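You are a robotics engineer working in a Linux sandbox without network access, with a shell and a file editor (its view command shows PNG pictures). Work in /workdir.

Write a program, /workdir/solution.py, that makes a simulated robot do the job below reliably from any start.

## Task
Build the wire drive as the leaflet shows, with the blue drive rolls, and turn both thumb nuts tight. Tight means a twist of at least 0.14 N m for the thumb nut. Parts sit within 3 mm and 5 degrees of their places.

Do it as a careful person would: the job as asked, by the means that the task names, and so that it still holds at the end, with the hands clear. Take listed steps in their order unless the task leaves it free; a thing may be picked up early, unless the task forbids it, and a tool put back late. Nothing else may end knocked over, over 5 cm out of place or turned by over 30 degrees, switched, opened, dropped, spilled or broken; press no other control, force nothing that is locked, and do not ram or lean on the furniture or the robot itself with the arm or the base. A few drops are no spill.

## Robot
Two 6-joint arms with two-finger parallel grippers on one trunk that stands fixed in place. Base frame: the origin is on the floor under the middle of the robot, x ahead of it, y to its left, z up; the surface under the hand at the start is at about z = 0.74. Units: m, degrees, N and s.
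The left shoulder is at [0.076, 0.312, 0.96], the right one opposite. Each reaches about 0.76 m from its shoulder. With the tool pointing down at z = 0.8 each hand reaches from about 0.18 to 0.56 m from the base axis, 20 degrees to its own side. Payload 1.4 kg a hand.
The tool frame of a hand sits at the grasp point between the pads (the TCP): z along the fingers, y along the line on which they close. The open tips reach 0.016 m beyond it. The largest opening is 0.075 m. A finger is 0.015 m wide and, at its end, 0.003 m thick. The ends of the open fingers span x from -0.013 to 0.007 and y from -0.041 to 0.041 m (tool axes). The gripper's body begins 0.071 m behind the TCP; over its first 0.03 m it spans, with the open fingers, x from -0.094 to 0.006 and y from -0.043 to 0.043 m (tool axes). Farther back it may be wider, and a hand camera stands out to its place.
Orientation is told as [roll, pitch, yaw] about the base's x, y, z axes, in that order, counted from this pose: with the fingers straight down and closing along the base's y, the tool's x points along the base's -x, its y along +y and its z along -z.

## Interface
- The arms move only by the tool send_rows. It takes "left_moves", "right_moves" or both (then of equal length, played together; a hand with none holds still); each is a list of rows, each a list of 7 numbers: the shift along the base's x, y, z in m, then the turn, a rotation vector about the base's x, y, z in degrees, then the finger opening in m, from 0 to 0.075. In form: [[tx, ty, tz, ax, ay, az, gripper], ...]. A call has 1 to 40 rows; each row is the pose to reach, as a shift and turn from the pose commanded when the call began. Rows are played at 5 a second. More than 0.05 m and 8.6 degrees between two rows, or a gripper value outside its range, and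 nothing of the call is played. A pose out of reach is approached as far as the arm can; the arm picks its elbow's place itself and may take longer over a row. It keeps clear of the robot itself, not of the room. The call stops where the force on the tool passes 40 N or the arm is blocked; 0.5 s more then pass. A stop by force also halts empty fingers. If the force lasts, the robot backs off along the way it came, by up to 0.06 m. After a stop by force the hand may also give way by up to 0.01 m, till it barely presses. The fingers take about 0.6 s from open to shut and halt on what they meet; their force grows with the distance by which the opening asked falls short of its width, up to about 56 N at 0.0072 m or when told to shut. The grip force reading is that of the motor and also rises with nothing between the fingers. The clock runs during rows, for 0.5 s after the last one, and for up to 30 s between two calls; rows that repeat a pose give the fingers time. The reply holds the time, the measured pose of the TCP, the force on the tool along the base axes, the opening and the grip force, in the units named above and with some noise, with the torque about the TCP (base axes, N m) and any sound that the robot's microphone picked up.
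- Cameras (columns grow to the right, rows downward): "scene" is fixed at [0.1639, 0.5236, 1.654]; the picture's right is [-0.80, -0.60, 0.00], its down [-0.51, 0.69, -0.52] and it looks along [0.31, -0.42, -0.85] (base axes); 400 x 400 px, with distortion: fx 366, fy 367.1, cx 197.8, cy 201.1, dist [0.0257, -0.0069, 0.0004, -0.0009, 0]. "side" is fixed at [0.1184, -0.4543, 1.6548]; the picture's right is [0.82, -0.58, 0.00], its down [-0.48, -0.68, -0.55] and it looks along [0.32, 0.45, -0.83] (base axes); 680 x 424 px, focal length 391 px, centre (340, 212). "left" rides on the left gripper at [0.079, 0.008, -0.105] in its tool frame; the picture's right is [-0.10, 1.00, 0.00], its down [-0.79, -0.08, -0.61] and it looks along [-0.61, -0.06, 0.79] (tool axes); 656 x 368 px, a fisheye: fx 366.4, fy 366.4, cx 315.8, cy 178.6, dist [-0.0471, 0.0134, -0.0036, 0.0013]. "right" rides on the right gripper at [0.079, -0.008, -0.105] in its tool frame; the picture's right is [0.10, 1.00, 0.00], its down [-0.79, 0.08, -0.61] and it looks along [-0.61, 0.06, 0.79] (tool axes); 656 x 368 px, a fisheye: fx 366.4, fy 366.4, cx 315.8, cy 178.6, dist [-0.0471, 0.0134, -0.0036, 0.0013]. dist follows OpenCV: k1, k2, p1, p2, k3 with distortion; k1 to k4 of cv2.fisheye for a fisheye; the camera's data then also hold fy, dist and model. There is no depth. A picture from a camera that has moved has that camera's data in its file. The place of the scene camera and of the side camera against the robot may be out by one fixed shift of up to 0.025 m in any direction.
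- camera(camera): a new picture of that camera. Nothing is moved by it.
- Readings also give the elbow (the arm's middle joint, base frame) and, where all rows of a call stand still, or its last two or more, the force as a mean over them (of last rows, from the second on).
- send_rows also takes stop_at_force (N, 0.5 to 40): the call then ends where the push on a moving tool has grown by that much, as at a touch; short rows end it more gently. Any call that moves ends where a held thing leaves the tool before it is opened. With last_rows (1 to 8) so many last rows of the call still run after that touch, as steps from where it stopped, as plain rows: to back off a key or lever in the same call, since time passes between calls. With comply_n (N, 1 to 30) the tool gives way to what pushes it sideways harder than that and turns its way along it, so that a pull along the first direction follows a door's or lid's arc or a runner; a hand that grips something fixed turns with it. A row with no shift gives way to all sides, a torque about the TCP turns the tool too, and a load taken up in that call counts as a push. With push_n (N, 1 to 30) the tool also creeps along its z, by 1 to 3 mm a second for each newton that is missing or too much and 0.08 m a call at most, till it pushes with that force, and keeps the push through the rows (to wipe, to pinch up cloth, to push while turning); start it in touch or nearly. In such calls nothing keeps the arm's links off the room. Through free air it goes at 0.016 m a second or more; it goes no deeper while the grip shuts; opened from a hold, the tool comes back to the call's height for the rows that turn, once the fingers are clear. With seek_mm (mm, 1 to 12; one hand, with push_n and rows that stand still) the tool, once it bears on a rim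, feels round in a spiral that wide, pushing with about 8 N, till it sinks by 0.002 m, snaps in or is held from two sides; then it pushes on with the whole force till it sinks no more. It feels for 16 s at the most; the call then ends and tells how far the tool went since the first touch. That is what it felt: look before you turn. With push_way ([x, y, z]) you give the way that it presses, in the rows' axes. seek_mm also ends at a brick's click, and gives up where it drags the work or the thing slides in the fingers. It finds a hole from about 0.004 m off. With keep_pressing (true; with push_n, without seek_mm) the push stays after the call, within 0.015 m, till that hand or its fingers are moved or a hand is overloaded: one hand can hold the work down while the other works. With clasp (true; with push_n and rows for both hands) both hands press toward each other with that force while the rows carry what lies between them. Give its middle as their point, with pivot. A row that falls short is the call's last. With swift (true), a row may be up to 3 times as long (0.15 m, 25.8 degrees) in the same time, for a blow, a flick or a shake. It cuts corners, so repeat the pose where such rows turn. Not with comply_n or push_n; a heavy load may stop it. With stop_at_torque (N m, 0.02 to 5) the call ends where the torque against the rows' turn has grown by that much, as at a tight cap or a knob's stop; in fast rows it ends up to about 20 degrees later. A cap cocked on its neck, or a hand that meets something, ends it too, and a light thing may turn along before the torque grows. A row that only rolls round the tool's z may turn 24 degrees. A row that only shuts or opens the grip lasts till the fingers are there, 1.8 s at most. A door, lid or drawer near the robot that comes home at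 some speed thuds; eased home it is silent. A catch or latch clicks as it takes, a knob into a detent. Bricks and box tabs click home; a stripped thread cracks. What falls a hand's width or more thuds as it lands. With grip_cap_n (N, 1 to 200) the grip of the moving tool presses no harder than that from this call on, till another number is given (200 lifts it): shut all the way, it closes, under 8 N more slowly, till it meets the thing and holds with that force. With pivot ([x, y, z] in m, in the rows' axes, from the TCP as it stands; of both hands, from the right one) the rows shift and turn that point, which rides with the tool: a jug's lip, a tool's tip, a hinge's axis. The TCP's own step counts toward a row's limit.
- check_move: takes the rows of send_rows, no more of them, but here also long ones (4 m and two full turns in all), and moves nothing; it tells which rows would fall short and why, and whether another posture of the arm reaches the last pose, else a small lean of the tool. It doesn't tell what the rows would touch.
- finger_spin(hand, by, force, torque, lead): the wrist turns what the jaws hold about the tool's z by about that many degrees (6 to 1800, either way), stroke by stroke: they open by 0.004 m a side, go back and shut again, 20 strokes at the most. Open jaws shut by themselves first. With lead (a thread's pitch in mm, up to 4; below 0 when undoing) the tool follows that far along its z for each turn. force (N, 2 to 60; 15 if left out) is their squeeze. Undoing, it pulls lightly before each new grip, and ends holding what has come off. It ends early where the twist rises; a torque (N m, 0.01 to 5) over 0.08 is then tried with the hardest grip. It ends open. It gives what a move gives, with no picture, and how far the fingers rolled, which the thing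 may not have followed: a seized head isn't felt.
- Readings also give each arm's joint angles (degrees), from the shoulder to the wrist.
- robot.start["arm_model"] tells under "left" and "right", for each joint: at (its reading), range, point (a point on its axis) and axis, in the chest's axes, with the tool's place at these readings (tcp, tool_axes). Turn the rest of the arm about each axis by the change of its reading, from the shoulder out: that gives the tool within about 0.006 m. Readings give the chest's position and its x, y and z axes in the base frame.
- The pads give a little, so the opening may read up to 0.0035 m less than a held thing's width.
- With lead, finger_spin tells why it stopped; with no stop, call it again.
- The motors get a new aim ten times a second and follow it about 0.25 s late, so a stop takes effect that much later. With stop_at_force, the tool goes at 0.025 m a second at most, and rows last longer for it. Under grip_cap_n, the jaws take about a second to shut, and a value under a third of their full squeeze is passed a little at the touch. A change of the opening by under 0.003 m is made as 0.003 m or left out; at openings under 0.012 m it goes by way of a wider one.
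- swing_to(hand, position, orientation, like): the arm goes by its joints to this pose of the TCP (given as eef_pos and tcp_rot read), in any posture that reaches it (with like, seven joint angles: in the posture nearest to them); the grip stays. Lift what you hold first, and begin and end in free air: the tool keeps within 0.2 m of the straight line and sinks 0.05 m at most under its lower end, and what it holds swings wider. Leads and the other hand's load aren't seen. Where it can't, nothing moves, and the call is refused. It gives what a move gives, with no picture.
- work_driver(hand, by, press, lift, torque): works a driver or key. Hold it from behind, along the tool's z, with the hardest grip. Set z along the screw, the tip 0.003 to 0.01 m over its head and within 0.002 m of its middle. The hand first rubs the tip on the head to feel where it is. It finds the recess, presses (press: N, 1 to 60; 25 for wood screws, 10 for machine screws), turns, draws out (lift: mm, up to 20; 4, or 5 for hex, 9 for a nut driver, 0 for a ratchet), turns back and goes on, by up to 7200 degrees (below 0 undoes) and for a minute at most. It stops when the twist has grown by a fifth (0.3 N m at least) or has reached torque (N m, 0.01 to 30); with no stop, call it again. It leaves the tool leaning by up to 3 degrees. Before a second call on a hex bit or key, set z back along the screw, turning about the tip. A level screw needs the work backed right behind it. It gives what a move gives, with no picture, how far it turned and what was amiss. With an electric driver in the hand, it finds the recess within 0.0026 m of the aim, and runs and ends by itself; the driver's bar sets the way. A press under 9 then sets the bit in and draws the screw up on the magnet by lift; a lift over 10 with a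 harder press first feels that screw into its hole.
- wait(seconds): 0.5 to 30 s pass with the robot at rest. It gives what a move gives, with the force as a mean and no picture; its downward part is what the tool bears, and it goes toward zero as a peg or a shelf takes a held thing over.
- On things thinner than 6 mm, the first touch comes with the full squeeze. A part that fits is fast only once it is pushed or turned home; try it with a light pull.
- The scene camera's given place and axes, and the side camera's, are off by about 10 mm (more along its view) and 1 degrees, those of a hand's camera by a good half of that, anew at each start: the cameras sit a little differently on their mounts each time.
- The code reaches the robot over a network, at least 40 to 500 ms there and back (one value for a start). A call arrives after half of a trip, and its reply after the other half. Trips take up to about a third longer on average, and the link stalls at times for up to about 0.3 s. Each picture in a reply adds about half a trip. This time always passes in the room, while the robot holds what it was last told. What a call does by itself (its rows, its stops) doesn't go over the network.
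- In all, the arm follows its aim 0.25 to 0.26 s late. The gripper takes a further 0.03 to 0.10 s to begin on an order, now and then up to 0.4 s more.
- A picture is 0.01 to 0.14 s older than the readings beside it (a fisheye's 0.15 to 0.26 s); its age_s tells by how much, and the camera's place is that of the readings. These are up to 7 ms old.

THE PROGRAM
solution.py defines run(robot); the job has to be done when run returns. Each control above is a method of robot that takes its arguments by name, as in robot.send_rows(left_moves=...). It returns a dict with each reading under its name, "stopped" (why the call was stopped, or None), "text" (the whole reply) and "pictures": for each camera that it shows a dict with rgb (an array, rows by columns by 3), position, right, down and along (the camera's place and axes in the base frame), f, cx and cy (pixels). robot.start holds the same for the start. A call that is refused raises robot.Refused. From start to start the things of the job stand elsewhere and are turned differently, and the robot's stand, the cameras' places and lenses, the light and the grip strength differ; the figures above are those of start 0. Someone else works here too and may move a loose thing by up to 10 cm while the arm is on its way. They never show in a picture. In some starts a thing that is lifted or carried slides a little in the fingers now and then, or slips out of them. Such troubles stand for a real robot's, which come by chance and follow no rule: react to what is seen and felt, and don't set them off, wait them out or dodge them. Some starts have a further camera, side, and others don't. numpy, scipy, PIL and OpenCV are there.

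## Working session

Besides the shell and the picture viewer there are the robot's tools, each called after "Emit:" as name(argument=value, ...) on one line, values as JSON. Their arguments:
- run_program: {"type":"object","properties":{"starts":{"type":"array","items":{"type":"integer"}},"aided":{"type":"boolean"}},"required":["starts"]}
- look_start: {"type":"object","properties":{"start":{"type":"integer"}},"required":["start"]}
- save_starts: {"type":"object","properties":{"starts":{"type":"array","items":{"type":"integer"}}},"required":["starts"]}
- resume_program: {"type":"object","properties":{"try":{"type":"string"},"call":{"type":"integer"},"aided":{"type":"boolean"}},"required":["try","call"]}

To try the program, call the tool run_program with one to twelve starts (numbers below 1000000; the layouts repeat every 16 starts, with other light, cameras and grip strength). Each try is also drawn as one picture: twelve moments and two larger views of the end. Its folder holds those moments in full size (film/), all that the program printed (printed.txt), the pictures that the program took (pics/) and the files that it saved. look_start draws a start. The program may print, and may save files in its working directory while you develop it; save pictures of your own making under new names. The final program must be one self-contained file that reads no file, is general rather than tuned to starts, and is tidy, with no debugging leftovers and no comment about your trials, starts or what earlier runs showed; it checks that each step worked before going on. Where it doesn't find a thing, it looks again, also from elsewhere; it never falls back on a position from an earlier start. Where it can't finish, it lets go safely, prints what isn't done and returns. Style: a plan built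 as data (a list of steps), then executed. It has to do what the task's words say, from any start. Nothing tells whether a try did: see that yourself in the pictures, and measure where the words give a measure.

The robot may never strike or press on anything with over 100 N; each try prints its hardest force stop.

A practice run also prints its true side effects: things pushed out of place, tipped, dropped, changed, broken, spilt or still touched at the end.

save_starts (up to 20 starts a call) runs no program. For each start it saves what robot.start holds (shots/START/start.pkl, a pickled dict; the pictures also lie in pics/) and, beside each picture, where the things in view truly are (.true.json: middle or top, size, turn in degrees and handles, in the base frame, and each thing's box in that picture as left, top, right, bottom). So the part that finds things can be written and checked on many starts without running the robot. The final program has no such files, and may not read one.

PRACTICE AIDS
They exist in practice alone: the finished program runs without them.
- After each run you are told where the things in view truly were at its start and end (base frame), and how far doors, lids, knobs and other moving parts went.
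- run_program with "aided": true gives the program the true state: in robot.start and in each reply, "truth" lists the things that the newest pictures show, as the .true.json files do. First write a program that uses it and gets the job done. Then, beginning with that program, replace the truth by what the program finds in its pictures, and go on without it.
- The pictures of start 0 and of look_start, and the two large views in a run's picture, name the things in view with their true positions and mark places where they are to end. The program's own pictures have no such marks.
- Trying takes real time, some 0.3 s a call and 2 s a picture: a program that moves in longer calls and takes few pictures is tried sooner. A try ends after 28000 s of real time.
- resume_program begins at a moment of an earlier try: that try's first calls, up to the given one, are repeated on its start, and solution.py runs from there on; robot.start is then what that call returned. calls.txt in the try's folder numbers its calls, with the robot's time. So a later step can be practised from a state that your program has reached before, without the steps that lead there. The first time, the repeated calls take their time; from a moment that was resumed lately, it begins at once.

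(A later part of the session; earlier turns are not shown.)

```bash
cd /workdir; cat src/g_find.py src/h_bench.py src/i_grips.py
```

```text
# ---------------------------------------------------------------- finding things on the green mat

SURE, LIKELY = 0.45, 0.32


def tints(view):
    """Per pixel, against the mat: the logarithms of red / green, of blue / green and of the brightness."""
    if view.tints is None:
        logs = np.log(cv2.GaussianBlur(view.rgb.astype(np.float32), (0, 0), 0.7) + 4)
        raw = np.dstack([logs[..., 0] - logs[..., 1], logs[..., 2] - logs[..., 1], logs[..., 1]])
        sample = raw[::3, ::3].reshape(-1, 3)
        green = -(sample[:, 0] + sample[:, 1]) / 2
        sample = sample[(green > 0.13) & (green < 0.33) & (sample[:, 0] < -0.02) & (sample[:, 1] < -0.08) & (sample[:, 2] > 3.6)]
        view.tints = raw - np.float32(np.median(sample, axis=0) if len(sample) > 200 else (-0.2, -0.25, 4.6))
    return view.tints


def plate_guesses(views, count=3):
    """Likely places of the plate, best first: a grey rectangle with mat all round. It may lie the other way round."""
    cell = 4.0
    xs, ys = np.arange(60, 900, cell), np.arange(-760, 760, cell)
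    grid = np.dstack([*np.meshgrid(xs, ys), np.full((len(ys), len(xs)), TABLE_HEIGHT - TABLE)])
    grey, mat, seen = np.zeros((3,) + grid.shape[:2], np.float32)
    for view in views:
        u, v, light = cv2.split(tints(view))
        pixels = view.project(grid).astype(np.float32)
        free = view.inside(pixels) & (apply(inv(view.frame), grid)[..., 2] > 50)
        for shape, place in view.covers:
            free[free] = ~shape.hides(apply(inv(place), view.frame[:3, 3]), apply(inv(place), grid[free]), 1.0)
        free &= cv2.remap(light, pixels, None, cv2.INTER_LINEAR) > -0.6
        for total, mask in ((grey, (np.hypot(u - 0.3, v - 0.13) < 0.16) & (light < 0.85)), (mat, np.hypot(u, v) < 0.12)):
            total += free * cv2.remap(mask.astype(np.float32), pixels, None, cv2.INTER_LINEAR)
        seen += free
    grey, mat = (2 * grey - seen) / (seen + 0.2), (mat - 0.7 * grey) / (seen + 0.2)
    x, y = np.meshgrid(*[np.arange(-40, 41) * cell] * 2)
    yaws, scores = np.arange(-180, 0, 5), []
    for a in np.radians(yaws):
        out = np.maximum(np.abs(x * math.cos(a) + y * math.sin(a)) - 88, np.abs(y * math.cos(a) - x * math.sin(a)) - 60)
        inner, rim = np.float32(out < 0), np.float32((out > 0) & (out < 30))
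        scores.append(cv2.filter2D(grey, -1, inner / inner.sum()) + cv2.filter2D(mat, -1, rim / rim.sum()))
    best, guesses = np.max(scores, axis=0), []
    for _ in range(count):
        row, column = np.unravel_index(best.argmax(), best.shape)
        guesses.append(pose(grid[row, column], turn("z", yaws[np.argmax([s[row, column] for s in scores])])))
        best[norm(grid - grid[row, column], axis=2) < 100] = -9
    return guesses


def colours(view, solids):
    """The colour of every second pixel; HIDDEN where the hand or one of the solids shows."""
    u, v, light = cv2.split(np.ascontiguousarray(tints(view)[::2, ::2]))
    grey, gold = np.hypot(u - 0.28, v - 0.1) < 0.2, (v < -0.4) & (u > 0.1)
    tests = {MAT: (np.hypot(u, v) < 0.12) & (light > -1.1), BLUE: (v > 0.36) & (u < 0.2), GREEN: (u < -0.25) & (v < -0.1),
             RED: (u > 0.85), YELLOW: gold & (light > 0.1), BRASS: gold, STEEL: grey & (light > -0.55), BLACK: grey | (light < -1.1)}
    labels = np.select(list(tests.values()), list(tests), OTHER).astype(np.uint8)
    pixels = np.dstack(np.meshgrid(*(np.arange(1, n, 4) for n in view.size)))
    hidden = np.zeros(pixels.shape[:2], bool)
    for shape, place in list(view.covers) + list(solids):
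        hidden |= silhouette(view, shape, place, pixels, 2.0)
    labels[cv2.resize(hidden.astype(np.uint8), labels.shape[::-1], interpolation=cv2.INTER_NEAREST) > 0] = HIDDEN
    return labels


def silhouette(view, shape, place, pixels, grow=0.0):
    back = inv(place)
    eye = apply(back, view.frame[:3, 3])
    return shape.hides(eye, eye + 2000 * view.rays(pixels.reshape(-1, 2)) @ back[:3, :3].T, grow).reshape(pixels.shape[:-1])


class Survey:
    """What several pictures show of the table round the plate, leaving out the solids that are known."""

    CELL = 4.0

    def __init__(self, views, plate, solids):
        self.views, self.plate, self.solids = views, plate, solids
        self.labels = [colours(view, solids) for view in views]
        self.cells = np.dstack(np.meshgrid(np.arange(-580, 581, self.CELL), np.arange(-320, 421, self.CELL)))

    def shares(self, height):
        """Per colour and cell at this height, the weight of the pictures that show that colour there."""
        points = apply(self.plate, np.dstack([self.cells, np.full(self.cells.shape[:2], TABLE + height)]))
        total = np.zeros((HIDDEN,) + points.shape[:2], np.float32)
        for view, labels in zip(self.views, self.labels):
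            seen = apply(inv(view.frame), points)
            found = cv2.remap(labels, (view.pixels(seen) / 2).astype(np.float32), None, cv2.INTER_NEAREST, borderValue=HIDDEN)
            weight = np.where(seen[..., 2] > 0, (300 / norm(seen, axis=2)) ** 3, 0)
            total += (found == np.arange(HIDDEN)[:, None, None]) * weight.astype(np.float32)
        return total

    def leaflet(self):
        """Its foot is a straight edge of its own length at which the mat ends."""
        shares = self.shares(0)
        mat = (np.minimum(4 * shares[MAT], shares.sum(0)) * 2 - shares.sum(0)) / (shares.sum(0) + 0.03)
        x, y = np.meshgrid(*[np.arange(-64, 65) * self.CELL] * 2)
        yaws, scores = np.arange(-30, 31, 2), []
        for a in np.radians(yaws):
            side, back = np.abs(x * math.cos(a) + y * math.sin(a)) - 210, y * math.cos(a) - x * math.sin(a)
            paper = np.float32((side < 0) & (back > 0) & (back < 40))
            rim = np.float32((side < 30) & (back > -24) & (back < 40)) - paper
            scores.append(cv2.filter2D(mat, -1, rim / rim.sum() - paper / paper.sum()) * (self.cells[..., 1] > 70))
        k, row, column = np.unravel_index(np.argmax(scores), np.shape(scores))
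        guess = self.plate @ shift(*self.cells[row, column], TABLE) @ turn("z", yaws[k])
        return upright(fit(self.views, LEAFLET, guess, belief((15, 8, 1), (0.2, 0.2, 2)), self.solids, sigmas=(5, 3, 2)).place)

    def bare(self):
        """Points near the plate that have mat, or loose things on it, all round them."""
        shares = self.shares(0)
        mat = np.uint8(shares[MAT] > 0.5 * shares.sum(0))
        mat = cv2.erode(cv2.morphologyEx(mat, cv2.MORPH_CLOSE, np.ones((21, 21), np.uint8)), np.ones((17, 17), np.uint8))
        cells = self.cells[::10, ::10][mat[::10, ::10] > 0]
        return apply(self.plate, [(*cell, TABLE) for cell in cells if norm(cell) < 330] or np.zeros((0, 3)))

    def spots(self, shares, colours):
        """Places on the table where a patch of these colours stands out, the plainest first."""
        share = shares[list(colours)].sum(0) / (shares.sum(0) + 0.03)
        around = cv2.GaussianBlur(shares[MAT] / (shares.sum(0) + 0.03), (0, 0), 10)
        peak = cv2.GaussianBlur(share, (0, 0), 1.8) - cv2.GaussianBlur(share, (0, 0), 8)
        tops = (peak >= cv2.dilate(peak, np.ones((11, 11), np.uint8))) & (peak > 0.1) & (around > 0.2)
        return [apply(self.plate, (*cell, TABLE)) for cell in self.cells[tops][np.argsort(-peak[tops])]]

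    def shown(self, k, points):
        """The share of the points that picture k shows."""
        seen = apply(inv(self.views[k].frame), points)
        pixels = self.views[k].pixels(seen)
        free = self.views[k].inside(pixels) & (seen[:, 2] > 0)
        free[free] = self.labels[k][tuple((pixels[free, ::-1] / 2).astype(int).T)] != HIDDEN
        return free.mean()

    def best_views(self, point, count):
        def worth(k):
            eye = self.views[k].frame[:3, 3]
            around = point + 25 * np.array(list(itertools.product((-1, 0, 1), (-1, 0, 1), (0, 1))))
            return self.shown(k, around) ** 3 * max(eye[2] - point[2], 1) ** 0.5 / norm(eye - point) ** 2.5

        order = sorted(range(len(self.views)), key=worth, reverse=True)[:count]
        return [k for k in order if worth(k) > 0.2 * worth(order[0])]

    def match(self, kind, point, poses):
        """Those of the poses, slid about near the point, whose silhouettes cover the most of the kind's colours."""
        slides = np.dstack(np.meshgrid(*[np.arange(-32, 33, 2.0)] * 2))
        middle = point + (0, 0, kind.shape.centre[2])
        places = [pose(point - apply(p, kind.shape.centre) * (1, 1, 0)) @ p for p in poses]
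        totals, areas = np.zeros((len(poses),) + slides.shape[:2]), np.zeros(len(poses))
        for k in self.best_views(point, 3):
            view, worth = self.views[k], kind.worth[self.labels[k]]
            centre = view.project(middle)
            scale = view.focal[0] / norm(view.frame[:3, 3] - middle)
            r = int(kind.shape.radius * scale * 0.62) + 3
            moves = (view.project(middle + np.dstack([slides, 0 * slides[..., 0]])) - centre) / 2
            reach = int(np.abs(moves).max()) + 2
            patch = cv2.getRectSubPix(np.pad(worth, 1), (2 * (r + reach) + 1,) * 2, tuple(centre / 2 + 1))
            pixels = centre + 2.0 * np.dstack(np.meshgrid(*[np.arange(-r, r + 1)] * 2))
            for n, place in enumerate(places):
                inner = silhouette(view, kind.shape, place, pixels).astype(np.float32)
                rim = cv2.dilate(inner, np.ones((5, 5), np.uint8)) - inner
                answer = cv2.matchTemplate(patch, inner, cv2.TM_CCORR) - 0.5 * cv2.matchTemplate(np.maximum(patch, 0), rim, cv2.TM_CCORR)
                totals[n] += cv2.remap(answer, (moves + reach).astype(np.float32), None, cv2.INTER_LINEAR)
                areas[n] += inner.sum()
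        tops = totals.reshape(len(poses), -1)
        return [(tops[n].max() / max(areas[n], 1), tops[n].max(), shift(*slides.reshape(-1, 2)[tops[n].argmax()]) @ places[n])
                for n in np.argsort(-tops.max(1))]

    def identify(self, kind, point, poses):
        """The thing of this kind that best explains what shows at the point, with its score; or None."""
        matches, things = self.match(kind, point, poses), []
        for fill, cover, place in matches[:4]:
            if fill > 0.2 and cover > 0.8 * matches[0][1]:
                fits = [search(self.views[k], kind.shape, [place], 5, belief((4, 4, 2), (0.5, 0.5, 8)), self.solids, 1, (2.5, 1.6, 1))
                        for k in self.best_views(apply(place, kind.shape.centre * (1, 1, 0)), 3)]
                fits = sorted(fits, key=lambda f: -f.score * min(1, f.length / 100))[:2]
                if fits:
                    things.append(Thing(kind, fits[0].place, np.mean([f.score for f in fits]) + 0.3 * (fill - 0.65)))
        return max(things, key=lambda thing: thing.score, default=None)

    def things(self, wanted):
        """The most likely places of things of the wanted kinds."""
        shares, found = self.shares(8), []
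        for kind in (k for k in KINDS if k in wanted):
            poses = [turn("z", a) for a in ((0,) if kind.round else range(0, kind.period, 15))]
            for point in self.spots(shares, (YELLOW, BRASS) if kind.colours[0] in (YELLOW, BRASS) else kind.colours[:1])[:10]:
                sure = [t for t in found if t.score > SURE]
                if sum(t.kind is kind for t in sure) < wanted.count(kind) and not any(t.covers(point) for t in sure):
                    found += filter(None, [self.identify(kind, point, poses)])
        chosen = []
        for thing in sorted(found, key=lambda t: -t.score):
            room = sum(t.kind is thing.kind for t in chosen) < wanted.count(thing.kind)
            if room and not any(t.covers(thing.middle) or thing.covers(t.middle) for t in chosen):
                chosen.append(thing)
        return chosen


# ---------------------------------------------------------------- what is known of the bench

class Bench:
    """The plate, the loose things and the fitted ones, and the arms' errors as they show against the plate."""

    def __init__(self, arms):
        self.arms = arms
        self.plate = self.leaflet = None
        self.sights, self.loose, self.fitted, self.bare = [], [], {}, []

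    def assembly(self, plate=None, without=None):
        plate = self.plate if plate is None else plate
        return [(PLATE, plate)] + [(t.kind.shape, plate @ t.place) for t in self.fitted.values() if t is not without]

    def fixtures(self):
        return [(PLATFORM, np.eye(4))] + ([] if self.leaflet is None else [(LEAFLET, self.leaflet)])

    def solids(self, without=None):
        loose = [(t.kind.shape, t.place) for t in self.loose if t is not without and not t.lost]
        return self.assembly(without=without) + self.fixtures() + loose

    def add_sight(self, view, found):
        """Takes in one more view of the plate, and fits the plate's place and both arms' errors to all of them."""
        weight = inv(inv(found.information + belief(50, 20)) * 2 + inv(belief(0.3, 0.1)))
        self.plate = self.plate if self.sights else upright(found.place)
        self.sights.append((view.arm, view.angles, inv(found.place) @ view.tool, weight))
        state = np.r_[self.plate[:3, 3], heading(self.plate), np.concatenate([arm.errors for arm in self.arms])]
        usual = np.r_[0, 0, TABLE_HEIGHT - TABLE, 0, np.tile(USUAL_ERRORS, len(self.arms))]
        prior = np.r_[0, 0, 1.5 ** -2, 0, np.tile(ERROR_SPREADS ** -2.0, len(self.arms))]
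        size = len(USUAL_ERRORS)
        for round_ in range(3):
            left, right = np.diag(prior), -prior * (state - usual)
            for arm, angles, seen, weight in self.sights:
                own = np.r_[0:4, 4 + size * self.arms.index(arm) + np.arange(size)]

                def miss(x):
                    return untwist(seen @ inv(arm.true(angles, x[4:])) @ pose(x[:3], turn("z", x[3])))

                now = miss(state[own])
                slope = np.array([miss(state[own] + 0.01 * e) - now for e in np.eye(4 + size)]).T * 100
                trust = weight / (1 + now @ weight @ now / 40) if round_ else weight
                left[np.ix_(own, own)] += slope.T @ trust @ slope
                right[own] -= slope.T @ trust @ now
            state = state + np.linalg.solve(left, right)
        self.plate = pose(state[:3], turn("z", state[3]))
        for arm, errors in zip(self.arms, state[4:].reshape(-1, size)):
            arm.set_errors(errors)

    def room(self, points, without=None, enough=20.0):
        """The least distance of the points from the table and from all that stands on it or hangs over it."""
        least = min(enough, points[:, 2].min() - (self.plate[2, 3] + TABLE) + 6)
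        low, high = points.min(0), points.max(0)
        for shape, place in self.solids(without):
            centre = apply(place, shape.centre)
            if norm(centre - np.clip(centre, low, high)) < shape.radius + enough:
                near = points[norm(points - centre, axis=1) < shape.radius + enough]
                if len(near):
                    doubt = 12 * (shape is LEAFLET) + 5 * (shape is PLATFORM)
                    least = min(least, shape.distance(apply(inv(place), near)).min() - doubt)
        return least

    def route(self, arm, goal, cloud):
        """The corners of the lowest way up, across and down on which these points of the tool keep clear."""
        routes = []
        for pull, level in itertools.product((0, 90, 180), TABLE_HEIGHT + np.array([62, 100, 116, 145, 185, 235])):
            first, last = (arm.drawn_in(shift(z=max(0, level - apply(end, cloud)[:, 2].min())) @ end) for end in (arm.aim, goal))
            across = arm.way(last, begin=first, step=20)
            middle = across[len(across) // 2]
            corners = [first] + [pose(unit((arm.chain.base - middle[:3, 3]) * (1, 1, 0)) * pull) @ middle] * (pull > 0) + [last]
            tools = [first] + arm.way(*corners[1:], begin=first, step=20)
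            routes.append((min(self.room(apply(tool, cloud)) for tool in tools), corners))
            if routes[-1][0] > 14:
                break
        return max(routes, key=lambda route: route[0])[1]

    def travel(self, arm, goal, opening=None):
        """Sends the other arm home, then takes this one over all that is in the way to the goal."""
        for other in self.arms:
            if other is not arm and norm(other.aim[:3, 3] - other.home[:3, 3]) > 30:
                self.move(other, other.home)
        self.move(arm, goal, opening)

    def move(self, arm, goal, opening=None):
        cloud, load = hand_cloud(round(max(arm.opening, opening or 0))), arm.load
        if load is not None:
            cloud = np.vstack([cloud, apply(load.held, load.kind.shape.skin[::3])])
        corners = []
        for corner in self.route(arm, goal, cloud):
            if min(norm(corner[:3, 3] - end[:3, 3]) for end in (arm.aim, goal)) > 3:
                corners += [corner] * 3
        arm.go(*corners, goal, opening=opening, step=40.0 if load is None else 24.0)


# ---------------------------------------------------------------- choosing arm and grip

TILTS = (-24, -16, -8, 0, 8, 16, 24, 32, 40, 46, 52)
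PICKING_GAP, PLACING_GAP = 14, 7
START_TURN = 25


class Grip:
    """The tool's pose in a part's frame. Grips of one style differ only by a turn that the part doesn't show."""

    def __init__(self, kind, closing, tilt, floor):
        tool = pointing(closing, tilt)
        tips, pad = apply(tool, ((7, 0, TIP), (-3, 0, TIP))), apply(tool, (1, 0, 12))
        self.tool = shift(kind.hold[0] - pad[0], kind.hold[1] - pad[1], floor - tips[:, 2].min()) @ tool
        self.closing, self.tilt, self.floor, self.width = closing, tilt, floor, kind.widths[closing]
        self.style = (tilt, floor, 0 if kind.round else closing)
        self.cost = ((tilt - 10) / 22) ** 2 + (floor - kind.floors[0]) / 6


@functools.lru_cache(maxsize=None)
def grips_of(kind):
    """The grips in which only the pads touch the part."""
    grips = [Grip(kind, *choice) for choice in itertools.product(kind.widths, TILTS, kind.floors)]
    return [grip for grip in grips if all(kind.shape.distance(apply(grip.tool, hand_cloud(round(grip.width + gap)))).min() > 0.9
                                          for gap in (5, PICKING_GAP))]


def strain(arm, tool):
    """How awkward this pose is for the arm: 0 is easy, from 1 on it is out of bounds."""
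    q = arm.angles(tool)
    margin = np.r_[np.delete(q - arm.chain.range[:, 0], 2), arm.chain.range[:, 1] - q].min()
    wrist = apply(tool, arm.chain.wrist) - arm.chain.base
    return max(0.0, (48 - q[2]) / (48 - LEAST_BEND), (22 - margin) / 18, (260 - norm(wrist[:2])) / 100)


def effort(arm, tool):
    worst, q = strain(arm, tool), arm.angles(tool)
    return math.inf if worst >= 1 else 3 * worst ** 2 + (q[5] / 110) ** 2 + (max(0, 90 - q[2]) / 70) ** 2


def cost_of(bench, arm, tool, opening, without):
    """The effort of this pose, and more where the hand comes near to something, there or on its way up."""
    cost = effort(arm, tool)
    if cost == math.inf:
        return cost
    cloud = hand_cloud(round(opening))
    tools = [shift(z=rise) @ tool for rise in (0, 12, 25)] + [arm.drawn_in(shift(z=rise) @ tool) for rise in (50, 90)]
    room = bench.room(np.vstack([apply(t, cloud) for t in tools]), without, 7.0)
    return math.inf if room < 0.8 else cost + (7 - room) ** 2 / 10


def blindness(bench, thing, place, eye):
    """The share of the thing that other things would hide from this eye."""
    points = apply(place, thing.kind.shape.skin[::9])
    hidden = np.zeros(len(points), bool)
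    for shape, where in bench.solids(thing):
        hidden |= shape.hides(apply(inv(where), eye), apply(inv(where), points))
    return hidden.mean()


def holds(bench, thing, place, gap):
    """The arms and grips that can hold the thing at this place, as (cost, arm, grip), best first.

    On the plate the elbow has to be well bent, also while a nut is turned: a stretched arm follows badly.
    """
    options = []
    for arm, grip in itertools.product(bench.arms, grips_of(thing.kind)):
        tool = place @ grip.tool
        cost = cost_of(bench, arm, tool, grip.width + gap, thing) + grip.cost / 2
        if cost < math.inf:
            cost += 4 * blindness(bench, thing, place, (tool @ arm.mount)[:3, 3]) ** 2
            cost += sum(1.5 for other, tried in thing.failures if other is arm and angle(tool @ inv(tried)) < 25)
            if gap == PLACING_GAP:
                tools = [place @ turn("z", a) @ grip.tool for a in ((-START_TURN, START_TURN) if thing.kind is NUT else (0,))]
                cost += max(max(0, 54 - arm.angles(t)[2]) ** 2 / 60 + 20 * (strain(arm, t) >= 1) for t in tools)
            options.append((cost, arm, grip))
    return sorted(options, key=lambda option: option[0])


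class Way:
    """One carry: this arm takes the thing with this grip and brings it to the end, which is its seat if final."""

    def __init__(self, cost, arm, grip, thing, end, final=True):
        self.cost, self.arm, self.grip, self.thing, self.end, self.final = cost, arm, grip, thing, end, final


def direct_ways(thing, end, takes, puts):
    best = {(arm, grip.style): (cost, grip) for cost, arm, grip in reversed(puts)}
    return [Way(cost + best[arm, grip.style][0], arm, grip, thing, end @ turn("z", best[arm, grip.style][1].closing - grip.closing))
            for cost, arm, grip in takes if (arm, grip.style) in best]


def free_places(bench, thing):
    """Places and turns in which the thing would stand on bare mat, well clear of all else."""
    kind = thing.kind
    around = 34 + kind.shape.radius
    ring = np.array([(r * math.cos(a), r * math.sin(a), 6) for r in np.linspace(0, around, 5) for a in np.arange(24) * math.pi / 12])
    return [pose(point, thing.place) @ turn("z", yaw) @ pose(-kind.shape.centre * (1, 1, 0))
            for point in bench.bare if bench.room(point + ring, thing) > 2 for yaw in range(0, 360, 45)]


def relay_ways(bench, thing, takes, puts):
    """Ways to set the thing down where one of the grips in puts can take it up again."""
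    def varied(options):
        return list({(arm, grip.tilt, grip.closing // 90): (cost, arm, grip) for cost, arm, grip in reversed(options[:80])}.values())

    def best(options, place):
        return min(((cost + effort(arm, place @ grip.tool), cost, arm, grip) for cost, arm, grip in options), key=lambda o: o[0])

    takes, puts = (sorted(varied(options), key=lambda o: o[0])[:8] for options in (takes, puts))
    legs = sorted(((best(takes, place), best(puts, place), place) for place in free_places(bench, thing)),
                  key=lambda leg: leg[0][0] + leg[1][0] + norm(leg[2][:2, 3] - thing.place[:2, 3]) / 500)
    return [Way(sum(cost + cost_of(bench, arm, place @ grip.tool, grip.width + PICKING_GAP, thing) for _, cost, arm, grip in (first, last)),
                first[2], first[3], thing, place, False) for first, last, place in legs[:20]]


def best_way(bench, things, seat, relay):
    """The easiest way to bring one of the things to the seat, by way of the mat where that is much easier."""
    ways, options = [], []
    for thing in things:
        takes, puts = holds(bench, thing, thing.place, PICKING_GAP), holds(bench, thing, seat, PLACING_GAP)
        ways += direct_ways(thing, seat, takes, puts)
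        options += [(thing, takes, puts)] * bool(takes and puts)
    least = min((way.cost for way in ways), default=math.inf)
    for thing, takes, puts in options:
        if least == math.inf or relay and takes[0][0] + puts[0][0] + 2.5 < least:
            ways += [way for way in relay_ways(bench, thing, takes, puts) if way.cost + 2.5 < least]
    return min(ways, key=lambda way: way.cost, default=None)
```

```bash
cd /workdir; cat src/j_scout.py src/k_plan.py
```

```text
# ---------------------------------------------------------------- looking round

# The tool's distance from the arm's foot, its height over the table, its tilt and its turn.
LOOKOUTS = ((230, 175, -8, 0), (260, 200, 0, 80), (260, 200, 0, -80), (330, 250, 3, 0), (420, 225, 8, 0))


def bearing(arm, point):
    x, y = point[:2] - arm.chain.base[:2]
    return math.degrees(math.atan2(y, x))


def viewpoint(target, yaw, tilt, distance):
    """The tool's pose from which its camera sees the target beside the fingers, from this far."""
    tool = pointing(yaw, tilt)
    return pose(target - apply(tool, (79 - 0.45 * distance, 0, -105 + 0.89 * distance)), tool)


class Scout:
    """Finds the plate, the leaflet and the loose things with the hands' cameras."""

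    def __init__(self, bench):
        self.bench, self.views = bench, []

    def look_from(self, arm, tool):
        self.bench.travel(arm, tool, opening=75)
        self.views.append(arm.look())
        return self.views[-1]

    def survey(self, solids):
        return Survey([view.arm.placed(view) for view in self.views], self.bench.plate, solids)

    def guesses(self, pictures):
        """Where the plate may be: by each fixed camera, then by a sweep of the hands."""
        for name in ("scene", "side"):
            if name in pictures:
                yield from plate_guesses([View(pictures[name])])
        for arm, side in itertools.product(self.bench.arms, (70, 35, 0, -30)):
            self.look_from(arm, arm.polar(side * arm.outward, 280, TABLE_HEIGHT + 250, 10))
        yield from plate_guesses(self.views)

    def find_plate(self, pictures):
        """Returns the arm that saw it."""
        bench = self.bench
        for guess in self.guesses(pictures):
            bench.plate = guess
            arm = min(bench.arms, key=lambda a: norm(guess[:3, 3] - a.chain.base))
            tilt = np.clip(math.degrees(math.atan2(norm((guess[:3, 3] - arm.chain.base)[:2]) - 200, 290)) - 27, 0, 35)
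            view = self.look_from(arm, arm.polar(np.clip(bearing(arm, guess[:3, 3]), -90, 90), 280, TABLE_HEIGHT + 250, tilt))
            starts = [nearer(view, guess, k) @ turn("z", a + b) for a in (0, 180) for b in (-8, 0, 8) for k in (0.9, 1, 1.1)]
            found = fit([view], PLATE, search(view, PLATE, starts, 70, belief(30, 6), count=6).place, belief(30, 6))
            LOG("first", found.score, found.place[:3, 3], heading(found.place), lean(found.place))
            if found.score > 0.35 and found.length > 400:
                bench.add_sight(view, found)
                return arm
        raise Trouble("the plate was not found")

    def calibrate(self, arm):
        """Looks at the plate in five postures that differ as much as they can."""
        bench, centre = self.bench, self.bench.plate[:3, 3]
        tools = [viewpoint(centre, bearing(arm, centre) + yaw, tilt, distance)
                 for yaw in range(-75, 76, 15) for tilt in (0, 10, 20, 30, 38) for distance in (230, 260, 300)]
        options = [(tool, arm.angles(tool)) for tool in tools if strain(arm, tool) < 0.67 and tool[2, 3] > centre[2] + 85]
        chosen = sorted(options, key=lambda o: strain(arm, o[0]) + abs(o[1][5]) / 100 - o[0][2, 3] / 200)[:1]
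        while 0 < len(chosen) < 5:
            chosen.append(max(options, key=lambda o: min(norm((o[1] - q) * (2, 2, 1, 1, 1, 0.5)) for _, q in chosen)))
        for tool, _ in chosen[:1] + sorted(chosen[1:], key=lambda o: o[1][5]):
            view = self.look_from(arm, tool)
            found = search(view, PLATE, [bench.plate], 60, belief(10, 3))
            LOG("calibrate", arm.side, found.score, untwist(inv(bench.plate) @ found.place) / DEGREES)
            if found.score > 0.3:
                bench.add_sight(view, found)

    def covered(self, arm, tool, cells):
        """Which of the points the arm's camera shows well from this pose."""
        frame = tool @ arm.mount
        seen = apply(inv(frame), cells)
        good = arm.lens.inside(arm.lens.pixels(seen), 15) & (norm(seen, axis=1) < 500) & (seen[:, 2] > 0)
        for shape, place in [(hand_shape(75), tool)] + self.bench.assembly() + self.bench.fixtures():
            good[good] = ~shape.hides(apply(inv(place), frame[:3, 3]), apply(inv(place), cells[good]), 4)
        return good

    def table_points(self):
        """The table's points round the plate that an arm can reach."""
        cells = apply(self.bench.plate, [(x, y, TABLE + 10) for x in range(-500, 501, 20) for y in range(-260, 321, 20)])
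        reach = np.min([norm((cells - arm.chain.base)[:, :2], axis=1) for arm in self.bench.arms], axis=0)
        return cells[(reach > 150) & (reach < 720)]

    def tour(self, arms, cells, enough):
        """Poses from which the arms add the most to what the pictures show of these points, in a handy order."""
        options = []
        for arm, side, (radius, height, tilt, yaw) in itertools.product(arms, range(-48, 109, 12), LOOKOUTS):
            tool = arm.polar(side * arm.outward, radius, TABLE_HEIGHT + height, tilt, yaw)
            if strain(arm, tool) < 0.85 and self.bench.room(apply(tool, hand_cloud(75))) > 15:
                options.append((arm, tool, self.covered(arm, tool, cells)))
        worth = 0.25 ** sum((self.covered(view.arm, view.tool, cells) for view in self.views), np.zeros(len(cells)))
        chosen = []
        while options and len(chosen) < 12:
            arm, tool, good = options.pop(int(np.argmax([worth @ option[2] for option in options])))
            if worth @ good < enough * len(cells):
                break
            worth[good] *= 0.25
            chosen.append((arm, tool))
        return sorted(chosen, key=lambda c: (arms.index(c[0]), bearing(c[0], c[1][:3, 3]) * c[0].outward))

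    def take_stock(self, pictures):
        """Finds the plate, learns the arms' errors against it, and finds all else that is on the table."""
        bench = self.bench
        first = self.find_plate(pictures)
        arms = sorted(bench.arms, key=lambda arm: arm is not first)
        for k, arm in enumerate(arms):
            self.calibrate(arm)
            bench.leaflet = self.survey(bench.assembly()).leaflet()
            for _, tool in (stop for stop in self.tour(arms[k:], self.table_points(), 0.02) if stop[0] is arm):
                self.look_from(arm, tool)
        bench.leaflet = self.survey(bench.assembly()).leaflet()
        survey = self.survey(bench.solids())
        bench.bare = survey.bare()
        bench.loose = [Thing(kind, bench.plate) for kind in KINDS for _ in range(kind.count)]
        for thing in bench.loose:
            thing.lost = True
        self.enter_finds(survey)
        LOG("stock", self)
        self.views = []

    def enter_finds(self, survey):
        """Gives the lost things the places that the survey finds for them; they stay lost where it is doubtful."""
        lost = [thing for thing in self.bench.loose if thing.lost]
        for found in survey.things([thing.kind for thing in lost]):
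            thing = min((t for t in lost if t.kind is found.kind), key=lambda t: norm(t.middle - found.middle))
            lost.remove(thing)
            if not found.kind.round and found.kind.period < 360 and abs(heading(inv(thing.place) @ found.place)) > 90:
                found.place = found.place @ turn("z", 180)
            LOG("found", found.kind.name, found.score, found.place[:3, 3], heading(found.place))
            if found.score > LIKELY or thing.place is self.bench.plate:
                thing.place, thing.lost = found.place, found.score <= LIKELY
                thing.searches *= thing.lost

    def find_lost(self, needed):
        """Looks for the lost things, first where they were last, and farther afield if no part of the needed kind is at hand."""
        bench, cells = self.bench, self.table_points()
        for reach, enough in ((130, 0.12), (260, 0.05), (2000, 0.02), (2000, 0.004)):
            short = needed is not None and all(thing.lost for thing in bench.loose if thing.kind is needed)
            lost = [thing for thing in bench.loose if thing.lost and (thing.searches < 2 or short and thing.kind is needed)]
            if not lost:
                break
            near = cells[np.min([norm((cells - thing.middle)[:, :2], axis=1) for thing in lost], axis=0) < reach]
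            for arm, tool in self.tour(bench.arms, near, enough) if len(near) else ():
                self.look_from(arm, tool)
            for thing in lost:
                thing.searches += 1
            if self.views:
                self.enter_finds(self.survey(bench.solids()))
        self.views = []
        if needed is not None and all(thing.lost for thing in bench.loose if thing.kind is needed):
            raise Trouble("no %s was found" % needed.name)

    def confirm(self, view, target):
        """Makes sure that the target and its neighbours are still where they were seen."""
        bench = self.bench
        survey = Survey([view], bench.plate, bench.assembly() + bench.fixtures())
        known = [thing for thing in bench.loose if not thing.lost]
        for thing in known:
            shown = survey.shown(0, apply(thing.place, thing.kind.shape.skin[::5]))
            if norm(thing.middle - target.middle) < 140 and shown > (0.4 if thing is target else 0.9) and len(target.failures) < 3:
                fill, _, place = survey.match(thing.kind, thing.middle - (0, 0, thing.kind.shape.centre[2]), [pose(axes=thing.place)])[0]
                LOG("confirm", thing.kind.name, shown, fill, (place - thing.place)[:2, 3])
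                if fill < 0.2 or norm((place - thing.place)[:2, 3]) > 17:
                    found = search(view, thing.kind.shape, [thing.place], 20, belief((6, 6, 2), (0.3, 0.3, 8)), bench.solids(thing))
                    LOG("confirm edges", found.score)
                    thing.lost = found.score < 0.33
        if any(thing.lost for thing in known):
            raise Trouble("something has been moved")


# ---------------------------------------------------------------- the plan, in the leaflet's order

class Step:
    """What to do with which part: its seat on the plate, and how high over the seat it first meets its pin or pocket.

    A part with a swing goes on turned by that many degrees and is then swung shut.
    """

    def __init__(self, action, label, kind, seat, entry, swing=0.0):
        self.action, self.label, self.kind, self.seat, self.entry, self.swing = action, label, kind, seat, entry, swing


PLAN = [
    Step("fit", "small gear", SMALL_GEAR, shift(*SMALL_PIN, 0), 14.5),
    Step("fit", "left large gear", LARGE_GEAR, shift(*STUDS[0], 0), 28.1),
    Step("fit", "right large gear", LARGE_GEAR, shift(*STUDS[1], 0), 28.1),
    Step("fit", "left blue roll", BLUE_ROLL, shift(*STUDS[0], 8.3), 11.7),
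    Step("fit", "right blue roll", BLUE_ROLL, shift(*STUDS[1], 8.3), 11.7),
    Step("start", "left thumb nut", NUT, shift(*STUDS[0], 20.3), 7.8),
    Step("tighten", "left thumb nut", NUT, shift(*STUDS[0], 20.3), 7.8),
    Step("start", "right thumb nut", NUT, shift(*STUDS[1], 20.3), 7.8),
    Step("tighten", "right thumb nut", NUT, shift(*STUDS[1], 20.3), 7.8),
    Step("fit", "middle guide", MIDDLE_GUIDE, shift(*MIDDLE_POCKET, -6.5), 6.5),
    Step("fit", "inlet guide", INLET_GUIDE, shift(*INLET_POCKET, -6.5), 6.5),
    Step("fit", "left pressure arm", LEFT_ARM, shift(*ARM_PINS[0], 0), 28.9, -5.0),
    Step("fit", "right pressure arm", RIGHT_ARM, shift(*ARM_PINS[1], 0), 28.9, 5.0),
    Step("fit", "left tensioner", TENSIONER, shift(*SIDE_PINS[0], 0), 21.0),
    Step("fit", "right tensioner", TENSIONER, shift(*SIDE_PINS[1], 0), 21.0),
]
```

```bash
cd /workdir; cat src/l_job.py
```

```text
# ---------------------------------------------------------------- doing the job

PITCH = 1.25
TRIES = 10
# The search for a pin or pocket, outward and sideways: to and fro, once round, and back to the middle.
SWEEP = [(out, 0) for out in np.r_[-3:4.1:0.7, 3:-2.1:-1]]
SWEEP += [(-2.5 * math.cos(a), 2.5 * math.sin(a)) for a in np.arange(13) * 0.6] + [(0, 1.2)] + [(0, 0)] * 5


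def zigzag(count, size=1.3):
    return np.r_[size * (-1.0) ** np.arange(count - 4), 0.9, -0.7, 0, 0]


def offset(goal, place):
    """Shifts (mm) and turns (degrees) of the place against the goal."""
    return untwist(inv(goal) @ place) / DEGREES


class Load:
    """A thing in the fingers: held is its pose in the tool as last seen, expected where the pads should have it."""

    def __init__(self, thing, grip, held):
        self.thing, self.grip, self.kind = thing, grip, thing.kind
        closing = math.degrees(math.atan2(-held[1, 0], held[1, 1]))
        self.contact = pose((*self.kind.hold, grip.floor + 3), turn("z", 90 * round(closing / 90) if self.kind.flat else closing))
        now = held @ self.contact
        squared = pose(now[:3, 3] * (1, 0, 1), rot(cross(now[:3, 1], np.array([0, 1.0, 0]))) @ now[:3, :3])
        self.held = self.expected = squared @ inv(self.contact)

    def firmness(self, slack=1.0):
        """How well the pads fix the thing; slack widens it for sliding and pivoting between them."""
        axes = self.contact[:3, :3].T
        change = np.block([[axes, axes @ cross(self.contact[:3, 3], np.eye(3))], [np.zeros((3, 3)), axes]])
        return change.T @ belief((1.2 * slack, 0.4, 1.2 * slack), (0.6, 0.8 * slack, 0.3 if self.kind.flat else 5)) @ change

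    def slides(self):
        """Poses in the tool to which the thing may have slid."""
        moves = [shift(x, 0, z) for x in (-4, 0, 4) for z in (0, -4, -8)] + [turn("y", a) for a in (-20, -10, 10, 20)]
        return [self.held @ self.contact @ move @ inv(self.contact) for move in moves]


class Job:
    """Carries out the steps of the plan; plate is the plate's place as the working hand last saw it."""

    def __init__(self, robot):
        self.bench = Bench([Arm(robot, side, robot.start) for side in ("left", "right")])
        self.scout = Scout(self.bench)
        self.arm, self.plate = self.bench.arms[0], None

    @property
    def load(self):
        return self.arm.load

    # ---- taking and letting go

    def spot(self, view, thing, reach):
        """Takes the thing's place from the picture, searching within reach pixels if it isn't just where it was."""
        kind, others = thing.kind, self.bench.solids(thing)
        found = fit([view], kind.shape, thing.place, belief((1.5, 1.5, 1), (0.3, 0.3, 2)), others)
        if reach > 20 or found.score < 0.35:
            yaws = np.arange(4) * kind.period / 4 if kind.round and kind.period else (0,)
            wider = search(view, kind.shape, [thing.place @ turn("z", a) for a in yaws], reach, belief((6, 6, 2), (0.3, 0.3, 8)), others)
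            found = max(found, wider, key=lambda f: f.gain)
        LOG("spot", view, found, thing, reach)
        if found.score < 0.22:
            thing.lost = True
            raise Trouble("the %s is not where it was seen" % kind.name)
        thing.place = upright(found.place)

    def take(self, way, gap=PICKING_GAP):
        bench, arm, thing, grip, planned = self.bench, way.arm, way.thing, way.grip, way.thing.place

        def grasp(rise=0.0):
            place = pose(thing.place[:3, 3], planned) if thing.kind.round else thing.place
            return arm.drawn_in(shift(z=rise) @ place @ grip.tool)

        self.arm, above = arm, max(thing.kind.height + 16, 36) - grip.floor
        thing.failures.append((arm, grasp()))
        bench.travel(arm, grasp(above), opening=grip.width + gap)
        view = arm.look()
        if gap == PICKING_GAP:
            self.scout.confirm(view, thing)
        self.spot(view, thing, 30)
        if gap == PICKING_GAP and cost_of(bench, arm, grasp(), grip.width + gap, thing) == math.inf:
            raise Trouble("the %s needs another grip" % thing.kind.name)
        arm.settle(grasp(above - 3), grasp())
        for _ in range(4):
            self.spot(arm.look(), thing, 16)
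            miss = offset(grasp(), arm.tool)[:3]
            LOG("at grasp", miss)
            if np.all(np.abs(miss) < (2.0, 2.3, 1.7)):
                break
            if miss[2] < -6:
                arm.settle(arm.drawn_in(shift(z=above - 5) @ arm.aim), grasp(above - 5), grasp(above - 5), grasp())
            else:
                arm.settle(grasp(5), pose(0.5 * (arm.aim - arm.tool)[:3, 3]) @ grasp())
        arm.grip(0, grip_cap_n=200)
        LOG("closed", arm.opening, grip.width)
        if not -4 < arm.opening - grip.width < 2:
            thing.lost = True
            self.let_go(grip.width + gap)
            raise Trouble("the fingers did not get the %s" % thing.kind.name)
        arm.load, thing.failures = Load(thing, grip, inv(arm.tool) @ thing.place), []
        bench.loose.remove(thing)

    def let_go(self, opening):
        arm, self.arm.load = self.arm, None
        arm.play([arm.tool] * 3)
        arm.grip(opening)
        arm.go(arm.drawn_in(shift(z=15) @ arm.aim), arm.drawn_in(shift(z=38) @ arm.aim), step=8)

    def held_place(self):
        if self.arm.opening < self.load.grip.width - 5:
            raise Trouble("the %s slipped from the fingers" % self.load.kind.name)
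        return self.arm.tool @ self.load.held

    def tool_for(self, place, rise=0.0):
        return self.arm.drawn_in(shift(z=rise) @ place @ inv(self.load.held))

    def locate(self, view, covers=()):
        """Takes the plate's place from the picture. If that is far from the one expected, the arm's errors are fitted anew."""
        bench = self.bench
        others = bench.assembly()[1:] + list(covers)
        found = fit([view], PLATE, bench.plate, belief(1.5, 0.3), others)
        self.plate = found.place
        if found.score < 0.42:
            wider = search(view, PLATE, [bench.plate], 60, belief(10, 2), others)
            LOG("locate", found.score, wider.score, wider.length, offset(bench.plate, wider.place))
            if wider.score > max(1.3 * found.score, 0.33) and wider.length > 300:
                seen = inv(view.frame) @ wider.place
                bench.add_sight(view, wider)
                self.plate = view.arm.placed(view).frame @ seen

    def sight(self):
        """Looks where the held thing sits in the fingers, and where the plate lies from here."""
        self.held_place()
        view, load, shape = self.arm.look(), self.load, self.load.kind.shape
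        self.locate(view, [(shape, view.tool @ load.held)])
        others = self.bench.assembly(self.plate)
        held = fit([view], shape, view.tool @ load.held, load.firmness(), others, view.tool @ load.expected)
        slid = max((fit([view], shape, view.tool @ start, load.firmness(4), others) for start in load.slides()), key=lambda f: f.gain)
        LOG("sight", view, held, slid, self)
        if slid.score > max(1.3 * held.score, 0.3):
            held, load.expected = slid, inv(view.tool) @ slid.place
        load.held = inv(view.tool) @ held.place
        LOG("plate", view, self)
        return view

    def height_over(self, goal):
        """Looks how high the held thing is over this pose on the plate; infinite if it is beside it.

        A picture hardly tells distance, so most of what the thing seems to be too near or too far is taken back.
        """
        eye, place = self.sight().frame[:3, 3], self.held_place()
        way, miss = unit(place[:3, 3] - eye), (place - self.plate @ goal)[:3, 3]
        height = miss[2] - way[2] * (miss[:2] @ way[:2]) / (way[:2] @ way[:2] + 0.3)
        LOG("height", height, miss)
        return height if norm(miss[:2]) < 6 else math.inf

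    def lower(self, goal, force, wiggle=0.0):
        """Lowers the held thing to the goal and presses it down."""
        count = math.ceil(max(offset(goal, self.held_place())[2], 5) / 2.5)
        start, end = pose(((self.arm.tool - self.arm.aim)[:3, 3]) * (0, 0, 1)) @ self.arm.aim, self.tool_for(goal)
        tools = [between(start, end, (k + 1) / count) for k in range(count)]
        tools += [self.tool_for(goal @ turn("z", wiggle * a)) for a in (0, 0) + (0.5, 1, 0.3, -0.3, -1, -0.5) * bool(wiggle) + (0,) * 6]
        self.arm.play(tools, zigzag(len(tools)), presses=np.minimum(np.arange(len(tools)) / 3 + 0.5, force))
        LOG("lower", offset(goal, self.held_place()))

    def set_down(self, place):
        """Stands the held thing on the mat."""
        bench, thing, width = self.bench, self.load.thing, self.load.grip.width
        bench.travel(self.arm, self.tool_for(place, 30))
        self.sight()
        self.arm.settle(self.tool_for(place, 8), step=6)
        self.lower(place, 1.3)
        thing.place = upright(self.held_place())
        thing.place[2, 3] = place[2, 3]
        bench.loose.append(thing)
        self.let_go(width + PICKING_GAP)

    def fetch(self, step):
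        """Takes up a part for this step. Returns the pose on the plate in which it is to go on."""
        bench = self.bench
        for relay in (True, False, False):
            way = best_way(bench, [t for t in bench.loose if t.kind is step.kind and not t.lost], bench.plate @ step.seat @ turn("z", step.swing), relay)
            if way is None or way.cost == math.inf:
                break
            LOG("way", step.label, way)
            self.take(way)
            end = way.end @ turn("z", heading(way.grip.tool @ self.load.held) * step.kind.round)
            if way.final:
                return inv(bench.plate) @ end
            self.set_down(end)
        raise Trouble("no arm can bring the %s" % step.label)

    # ---- putting parts on

    def feel(self, goal, entry, aim):
        """Lands the thing near its pin or pocket and slides it about, pressing ever harder. Returns where it ends."""
        frame, flat = turn("z", bearing(self.arm, goal[:3, 3]))[:3, :3], self.load.kind.flat

        def tool(spot, up, k=0):
            wiggle = np.radians([1.5 * math.sin(0.85 * k), 1.5 * math.sin(0.6 * k), 2.5 * math.sin(1.3 * k)]) * flat
            return self.tool_for(pose(frame @ (*(aim + spot), entry + up)) @ goal @ pose(axes=rot(wiggle)))

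        self.arm.settle(tool(SWEEP[0], 4), step=6)
        LOG("felt from", frame.T @ (self.held_place() - goal)[:3, 3])
        tools = [tool(SWEEP[0], up) for up in (2, 0, -1)] + [tool(spot, -1, k * any(spot)) for k, spot in enumerate(SWEEP)]
        presses = np.interp(range(len(tools)), (1, 3, 19, 33), (0, 1, 1.1, 4.5 if flat else 2.2))
        self.arm.play(tools, zigzag(len(tools)), presses=presses)
        LOG("felt to", aim[1], entry, frame.T @ (self.held_place() - goal)[:3, 3])
        return (frame.T @ (self.held_place() - goal)[:3, 3])[:2]

    def landings(self, step, goal):
        """Lands the held thing on its pin or pocket again and again, aiming against the way it drifts."""
        bench, clear = self.bench, max(step.entry, STUD_TOP - goal[2, 3] if step.kind is BLUE_ROLL else 0)
        bench.travel(self.arm, self.tool_for(bench.plate @ goal, clear + 16))
        self.sight()
        drift = np.zeros(2)
        for aside in (0, 0, 0, -1, 1, 0, -2, 2):
            self.arm.settle(self.tool_for(self.plate @ goal, clear + 8), step=6)
            self.sight()
            end = self.feel(self.plate @ goal, step.entry, (0, aside) - drift)
            drift = np.clip(drift + 0.4 * (end - (0, aside)), -2.5, 2.5)
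            yield

    def push_home(self, step, goal):
        """Presses the held thing down to its seat, swings it shut and lets it go."""
        self.lower(self.plate @ goal, 1.6)
        seat = goal if step.kind.round else step.seat @ turn("z", -step.swing / 8)
        if step.swing:
            self.lower(self.plate @ seat, 0.7)
        for force in (2.5, 4.0, 0):
            height = self.height_over(seat)
            if not (force and 1.8 < height < math.inf):
                break
            self.lower(self.plate @ seat, force, 9.0 if step.kind.round else 2.0)
        if height > step.entry - 2.8:
            raise Trouble("the %s did not go down" % step.label)
        self.bench.fitted[step.label] = Thing(step.kind, seat)
        self.let_go(self.load.grip.width + PLACING_GAP)

    def inspect(self, step, view):
        """Measures the fitted part in the picture. Returns its pose on the plate."""
        bench, thing = self.bench, self.bench.fitted[step.label]
        self.locate(view)
        seat = self.plate @ pose(step.seat[:3, 3], thing.place)
        yaws = np.arange(3) * step.kind.period / 3 if step.kind.round else (0, -8, 8)
        starts = [seat @ turn("z", a) for a in sorted(set(yaws))] + [seat @ shift(z=z) for z in (3.5, 7, 11)]
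        found = max((fit([view], step.kind.shape, start, belief((0.7, 0.7, 3), (1, 1, 5)), bench.assembly(self.plate, thing)) for start in starts),
                    key=lambda f: f.score)
        LOG("inspect", view, found, step, self)
        if found.score < 0.22:
            self.unfit(step, seat).lost = True
            raise Trouble("the %s is not on the plate" % step.label)
        return inv(self.plate) @ found.place

    def unfit(self, step, place):
        """Counts a fitted part among the loose ones again."""
        thing = self.bench.fitted.pop(step.label)
        thing.place = upright(place)
        self.bench.loose.append(thing)
        return thing

    def check(self, step):
        """Looks whether the part sits right, and seats it again if not."""
        for allowed in (2.0, 2.4, 2.8, 2.8):
            place = self.inspect(step, self.arm.look())
            miss = offset(step.seat, place)
            yaw = 0.0 if step.kind.round else miss[5] + step.swing / 6
            if abs(miss[2]) < allowed and abs(yaw) < allowed * (1.0 if step.swing else 1.4):
                self.bench.fitted[step.label].place = step.seat @ turn("z", heading(place))
                return
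            thing = self.unfit(step, self.plate @ place)
            options = holds(self.bench, thing, thing.place, PLACING_GAP)
            if not options:
                break
            self.take(Way(*options[0], thing, thing.place), PLACING_GAP + 2)
            self.sight()
            self.push_home(step, step.seat @ turn("z", heading(inv(self.plate) @ self.held_place())))
        raise Trouble("the %s does not sit right" % step.label)

    def fit(self, step):
        if step.label not in self.bench.fitted:
            goal = self.fetch(step)
            if not any(self.height_over(goal) < step.entry - 3 for _ in self.landings(step, goal)):
                raise Trouble("the %s did not go in" % step.label)
            self.push_home(step, goal)
        self.check(step)

    # ---- the thumb nuts

    def start(self, step):
        """Turns the nut onto its stud till a light pull doesn't lift it off."""
        goal = self.fetch(step) @ turn("z", START_TURN)
        yaws = np.r_[np.linspace(0, -2 * START_TURN, 11), np.full(9, -2 * START_TURN)]
        presses = np.r_[np.full(12, 2.2), 1, 0, -1, -2, np.full(4, -2.8)]
        for _ in self.landings(step, goal):
            self.arm.play([self.tool_for(self.plate @ goal @ turn("z", a), step.entry) for a in yaws], zigzag(len(yaws)), presses=presses)
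            if self.height_over(goal) < step.entry + 3:
                self.bench.fitted[step.label] = Thing(NUT, shift(z=step.entry) @ step.seat)
                self.let_go(self.load.grip.width + 9)
                return
        raise Trouble("the thread did not take the %s" % step.label)

    def tighten(self, step):
        if step.label not in self.bench.fitted:
            self.start(step)
        bench, wrench = self.bench, min((Wrench(arm, self.bench.plate @ step.seat) for arm in self.bench.arms), key=lambda w: w.cost)
        self.arm = wrench.arm
        bench.travel(self.arm, wrench.at(0, 38), opening=wrench.opening)
        height = offset(step.seat, self.inspect(step, self.arm.look()))[2]
        wrench.centre = (self.plate @ step.seat)[:3, 3]
        self.arm.settle(wrench.at(0, 26), wrench.at(0, -1), step=4)
        tight = wrench.run_down(height / PITCH * 360)
        self.let_go(wrench.opening)
        height = offset(step.seat, self.inspect(step, self.arm.look()))[2]
        if not tight or height > 2.2:
            raise Trouble("the %s is not tight yet" % step.label)
        bench.fitted[step.label].place = step.seat

    # ---- the whole job

    def recover(self):
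        """After trouble: sets down what the hand holds, or notes that it is gone."""
        bench, arm, load = self.bench, self.arm, self.load
        if load is not None and arm.opening > load.grip.width - 5:
            places = sorted(free_places(bench, load.thing), key=lambda place: effort(arm, self.tool_for(place)) + norm((place - arm.tool)[:2, 3]) / 300)
            for place in places[:30]:
                if cost_of(bench, arm, self.tool_for(place), load.grip.width + PICKING_GAP, None) < math.inf:
                    return self.set_down(place)
            raise Trouble("there is no room to set down the %s" % load.kind.name)
        if load is not None:
            load.thing.place, load.thing.lost, arm.load = upright(arm.tool @ load.held), True, None
            bench.loose.append(load.thing)

    def carry_out(self, step):
        for _ in range(TRIES):
            try:
                self.recover()
                self.scout.find_lost(step.kind if step.label not in self.bench.fitted else None)
                return getattr(self, step.action)(step)
            except Trouble as trouble:
                print("%s %s: %s" % (step.action, step.label, trouble))
        raise Trouble("gave up after %d tries" % TRIES)

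    def withdraw(self):
        """Lets go of whatever is held and takes both hands away."""
        for action in [self.recover] + [functools.partial(self.bench.move, arm, arm.home) for arm in self.bench.arms]:
            try:
                action()
            except Trouble as trouble:
                print("While clearing the hands: %s" % trouble)


class Wrench:
    """Turns a thumb nut stroke by stroke. With the tool tilted like this, the wrist stays over the stud."""

    GRIP = Grip(NUT, 0, 16, NUT.floors[0])

    def __init__(self, arm, seat):
        self.arm, self.centre, self.opening = arm, seat[:3, 3], self.GRIP.width + 9
        self.facing = bearing(arm, self.centre)
        self.sweep = max((a for a in range(0, 81, 5) if all(strain(arm, self.at(b, 0)) < 0.7 for b in (0, -a, a))), default=0)
        self.cost = effort(arm, self.at(0, 0)) - self.sweep / 10

    def at(self, yaw, height):
        return pose(self.centre + (0, 0, height), turn("z", self.facing + yaw)) @ self.GRIP.tool

    @property
    def yaw(self):
        return heading(self.arm.tool @ inv(self.at(0, 0)))

    def stroke(self, end, size, height, **options):
        yaws = np.linspace(self.yaw, end, math.ceil(abs(end - self.yaw) / size) + 1)[1:]
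        return self.arm.play([self.arm.aim] + [self.at(a, height) for a in (*yaws, end, end, end)], (1.5, -1.1, 0), **options)

    def turn_back(self, end):
        self.arm.play([self.arm.tool] * 2)
        if not self.stroke(end, 18, -1, opening=self.opening, swift=True):
            raise Trouble("the open fingers were stopped at the nut")

    def run_down(self, left):
        """Turns the nut on with a light grip, slowly over the last of the degrees left. Tells whether it got tight."""
        while left > -700:
            self.turn_back(self.sweep)
            far = left > 500
            free = self.stroke(-self.sweep, 16 if far else 7.5, -2, opening=0, grip_cap_n=24, stop_at_torque=0.15, swift=far)
            left -= max(self.sweep - self.yaw, 20)
            LOG("stroke", left, self.yaw, free, self.arm.opening, self.arm.moment, self.arm.tool[:3, 3] - self.at(self.yaw, 0)[:3, 3])
            if (not free or left < -300) and left < 700 and self.pull_tight():
                return True
        return False

    def pull_tight(self):
        """Turns on with the full grip till the wrist lags behind and its torque is well over what is asked."""
        arm, held_up = self.arm, 0
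        self.turn_back(min(self.sweep, 30))
        arm.grip(0, grip_cap_n=200)
        for yaw in np.arange(self.yaw - 3, -min(self.sweep, 40), -2.5):
            if not arm.play([self.at(yaw, -2)] * 2) or arm.opening < self.GRIP.width - 4:
                break
            LOG("tight", self.yaw - yaw, arm.moment)
            lag, torque = self.yaw - yaw, arm.moment[2]
            held_up += lag > 3.0 and torque > 0.38
            if held_up == 5 or lag > 3.6 and torque > 0.52:
                return True
        return False


def run(robot):
    job, left = Job(robot), list(PLAN)
    try:
        job.scout.take_stock(robot.start["pictures"])
        while left:
            job.carry_out(left[0])
            LOG("done", left[0], job)
            left.pop(0)
    except (Trouble, robot.Refused) as trouble:
        print("Stopped: %s" % trouble)
    job.withdraw()
    print("Not done: " + ", ".join("%s %s" % (step.action, step.label) for step in left) if left else "The wire drive is built.")
```

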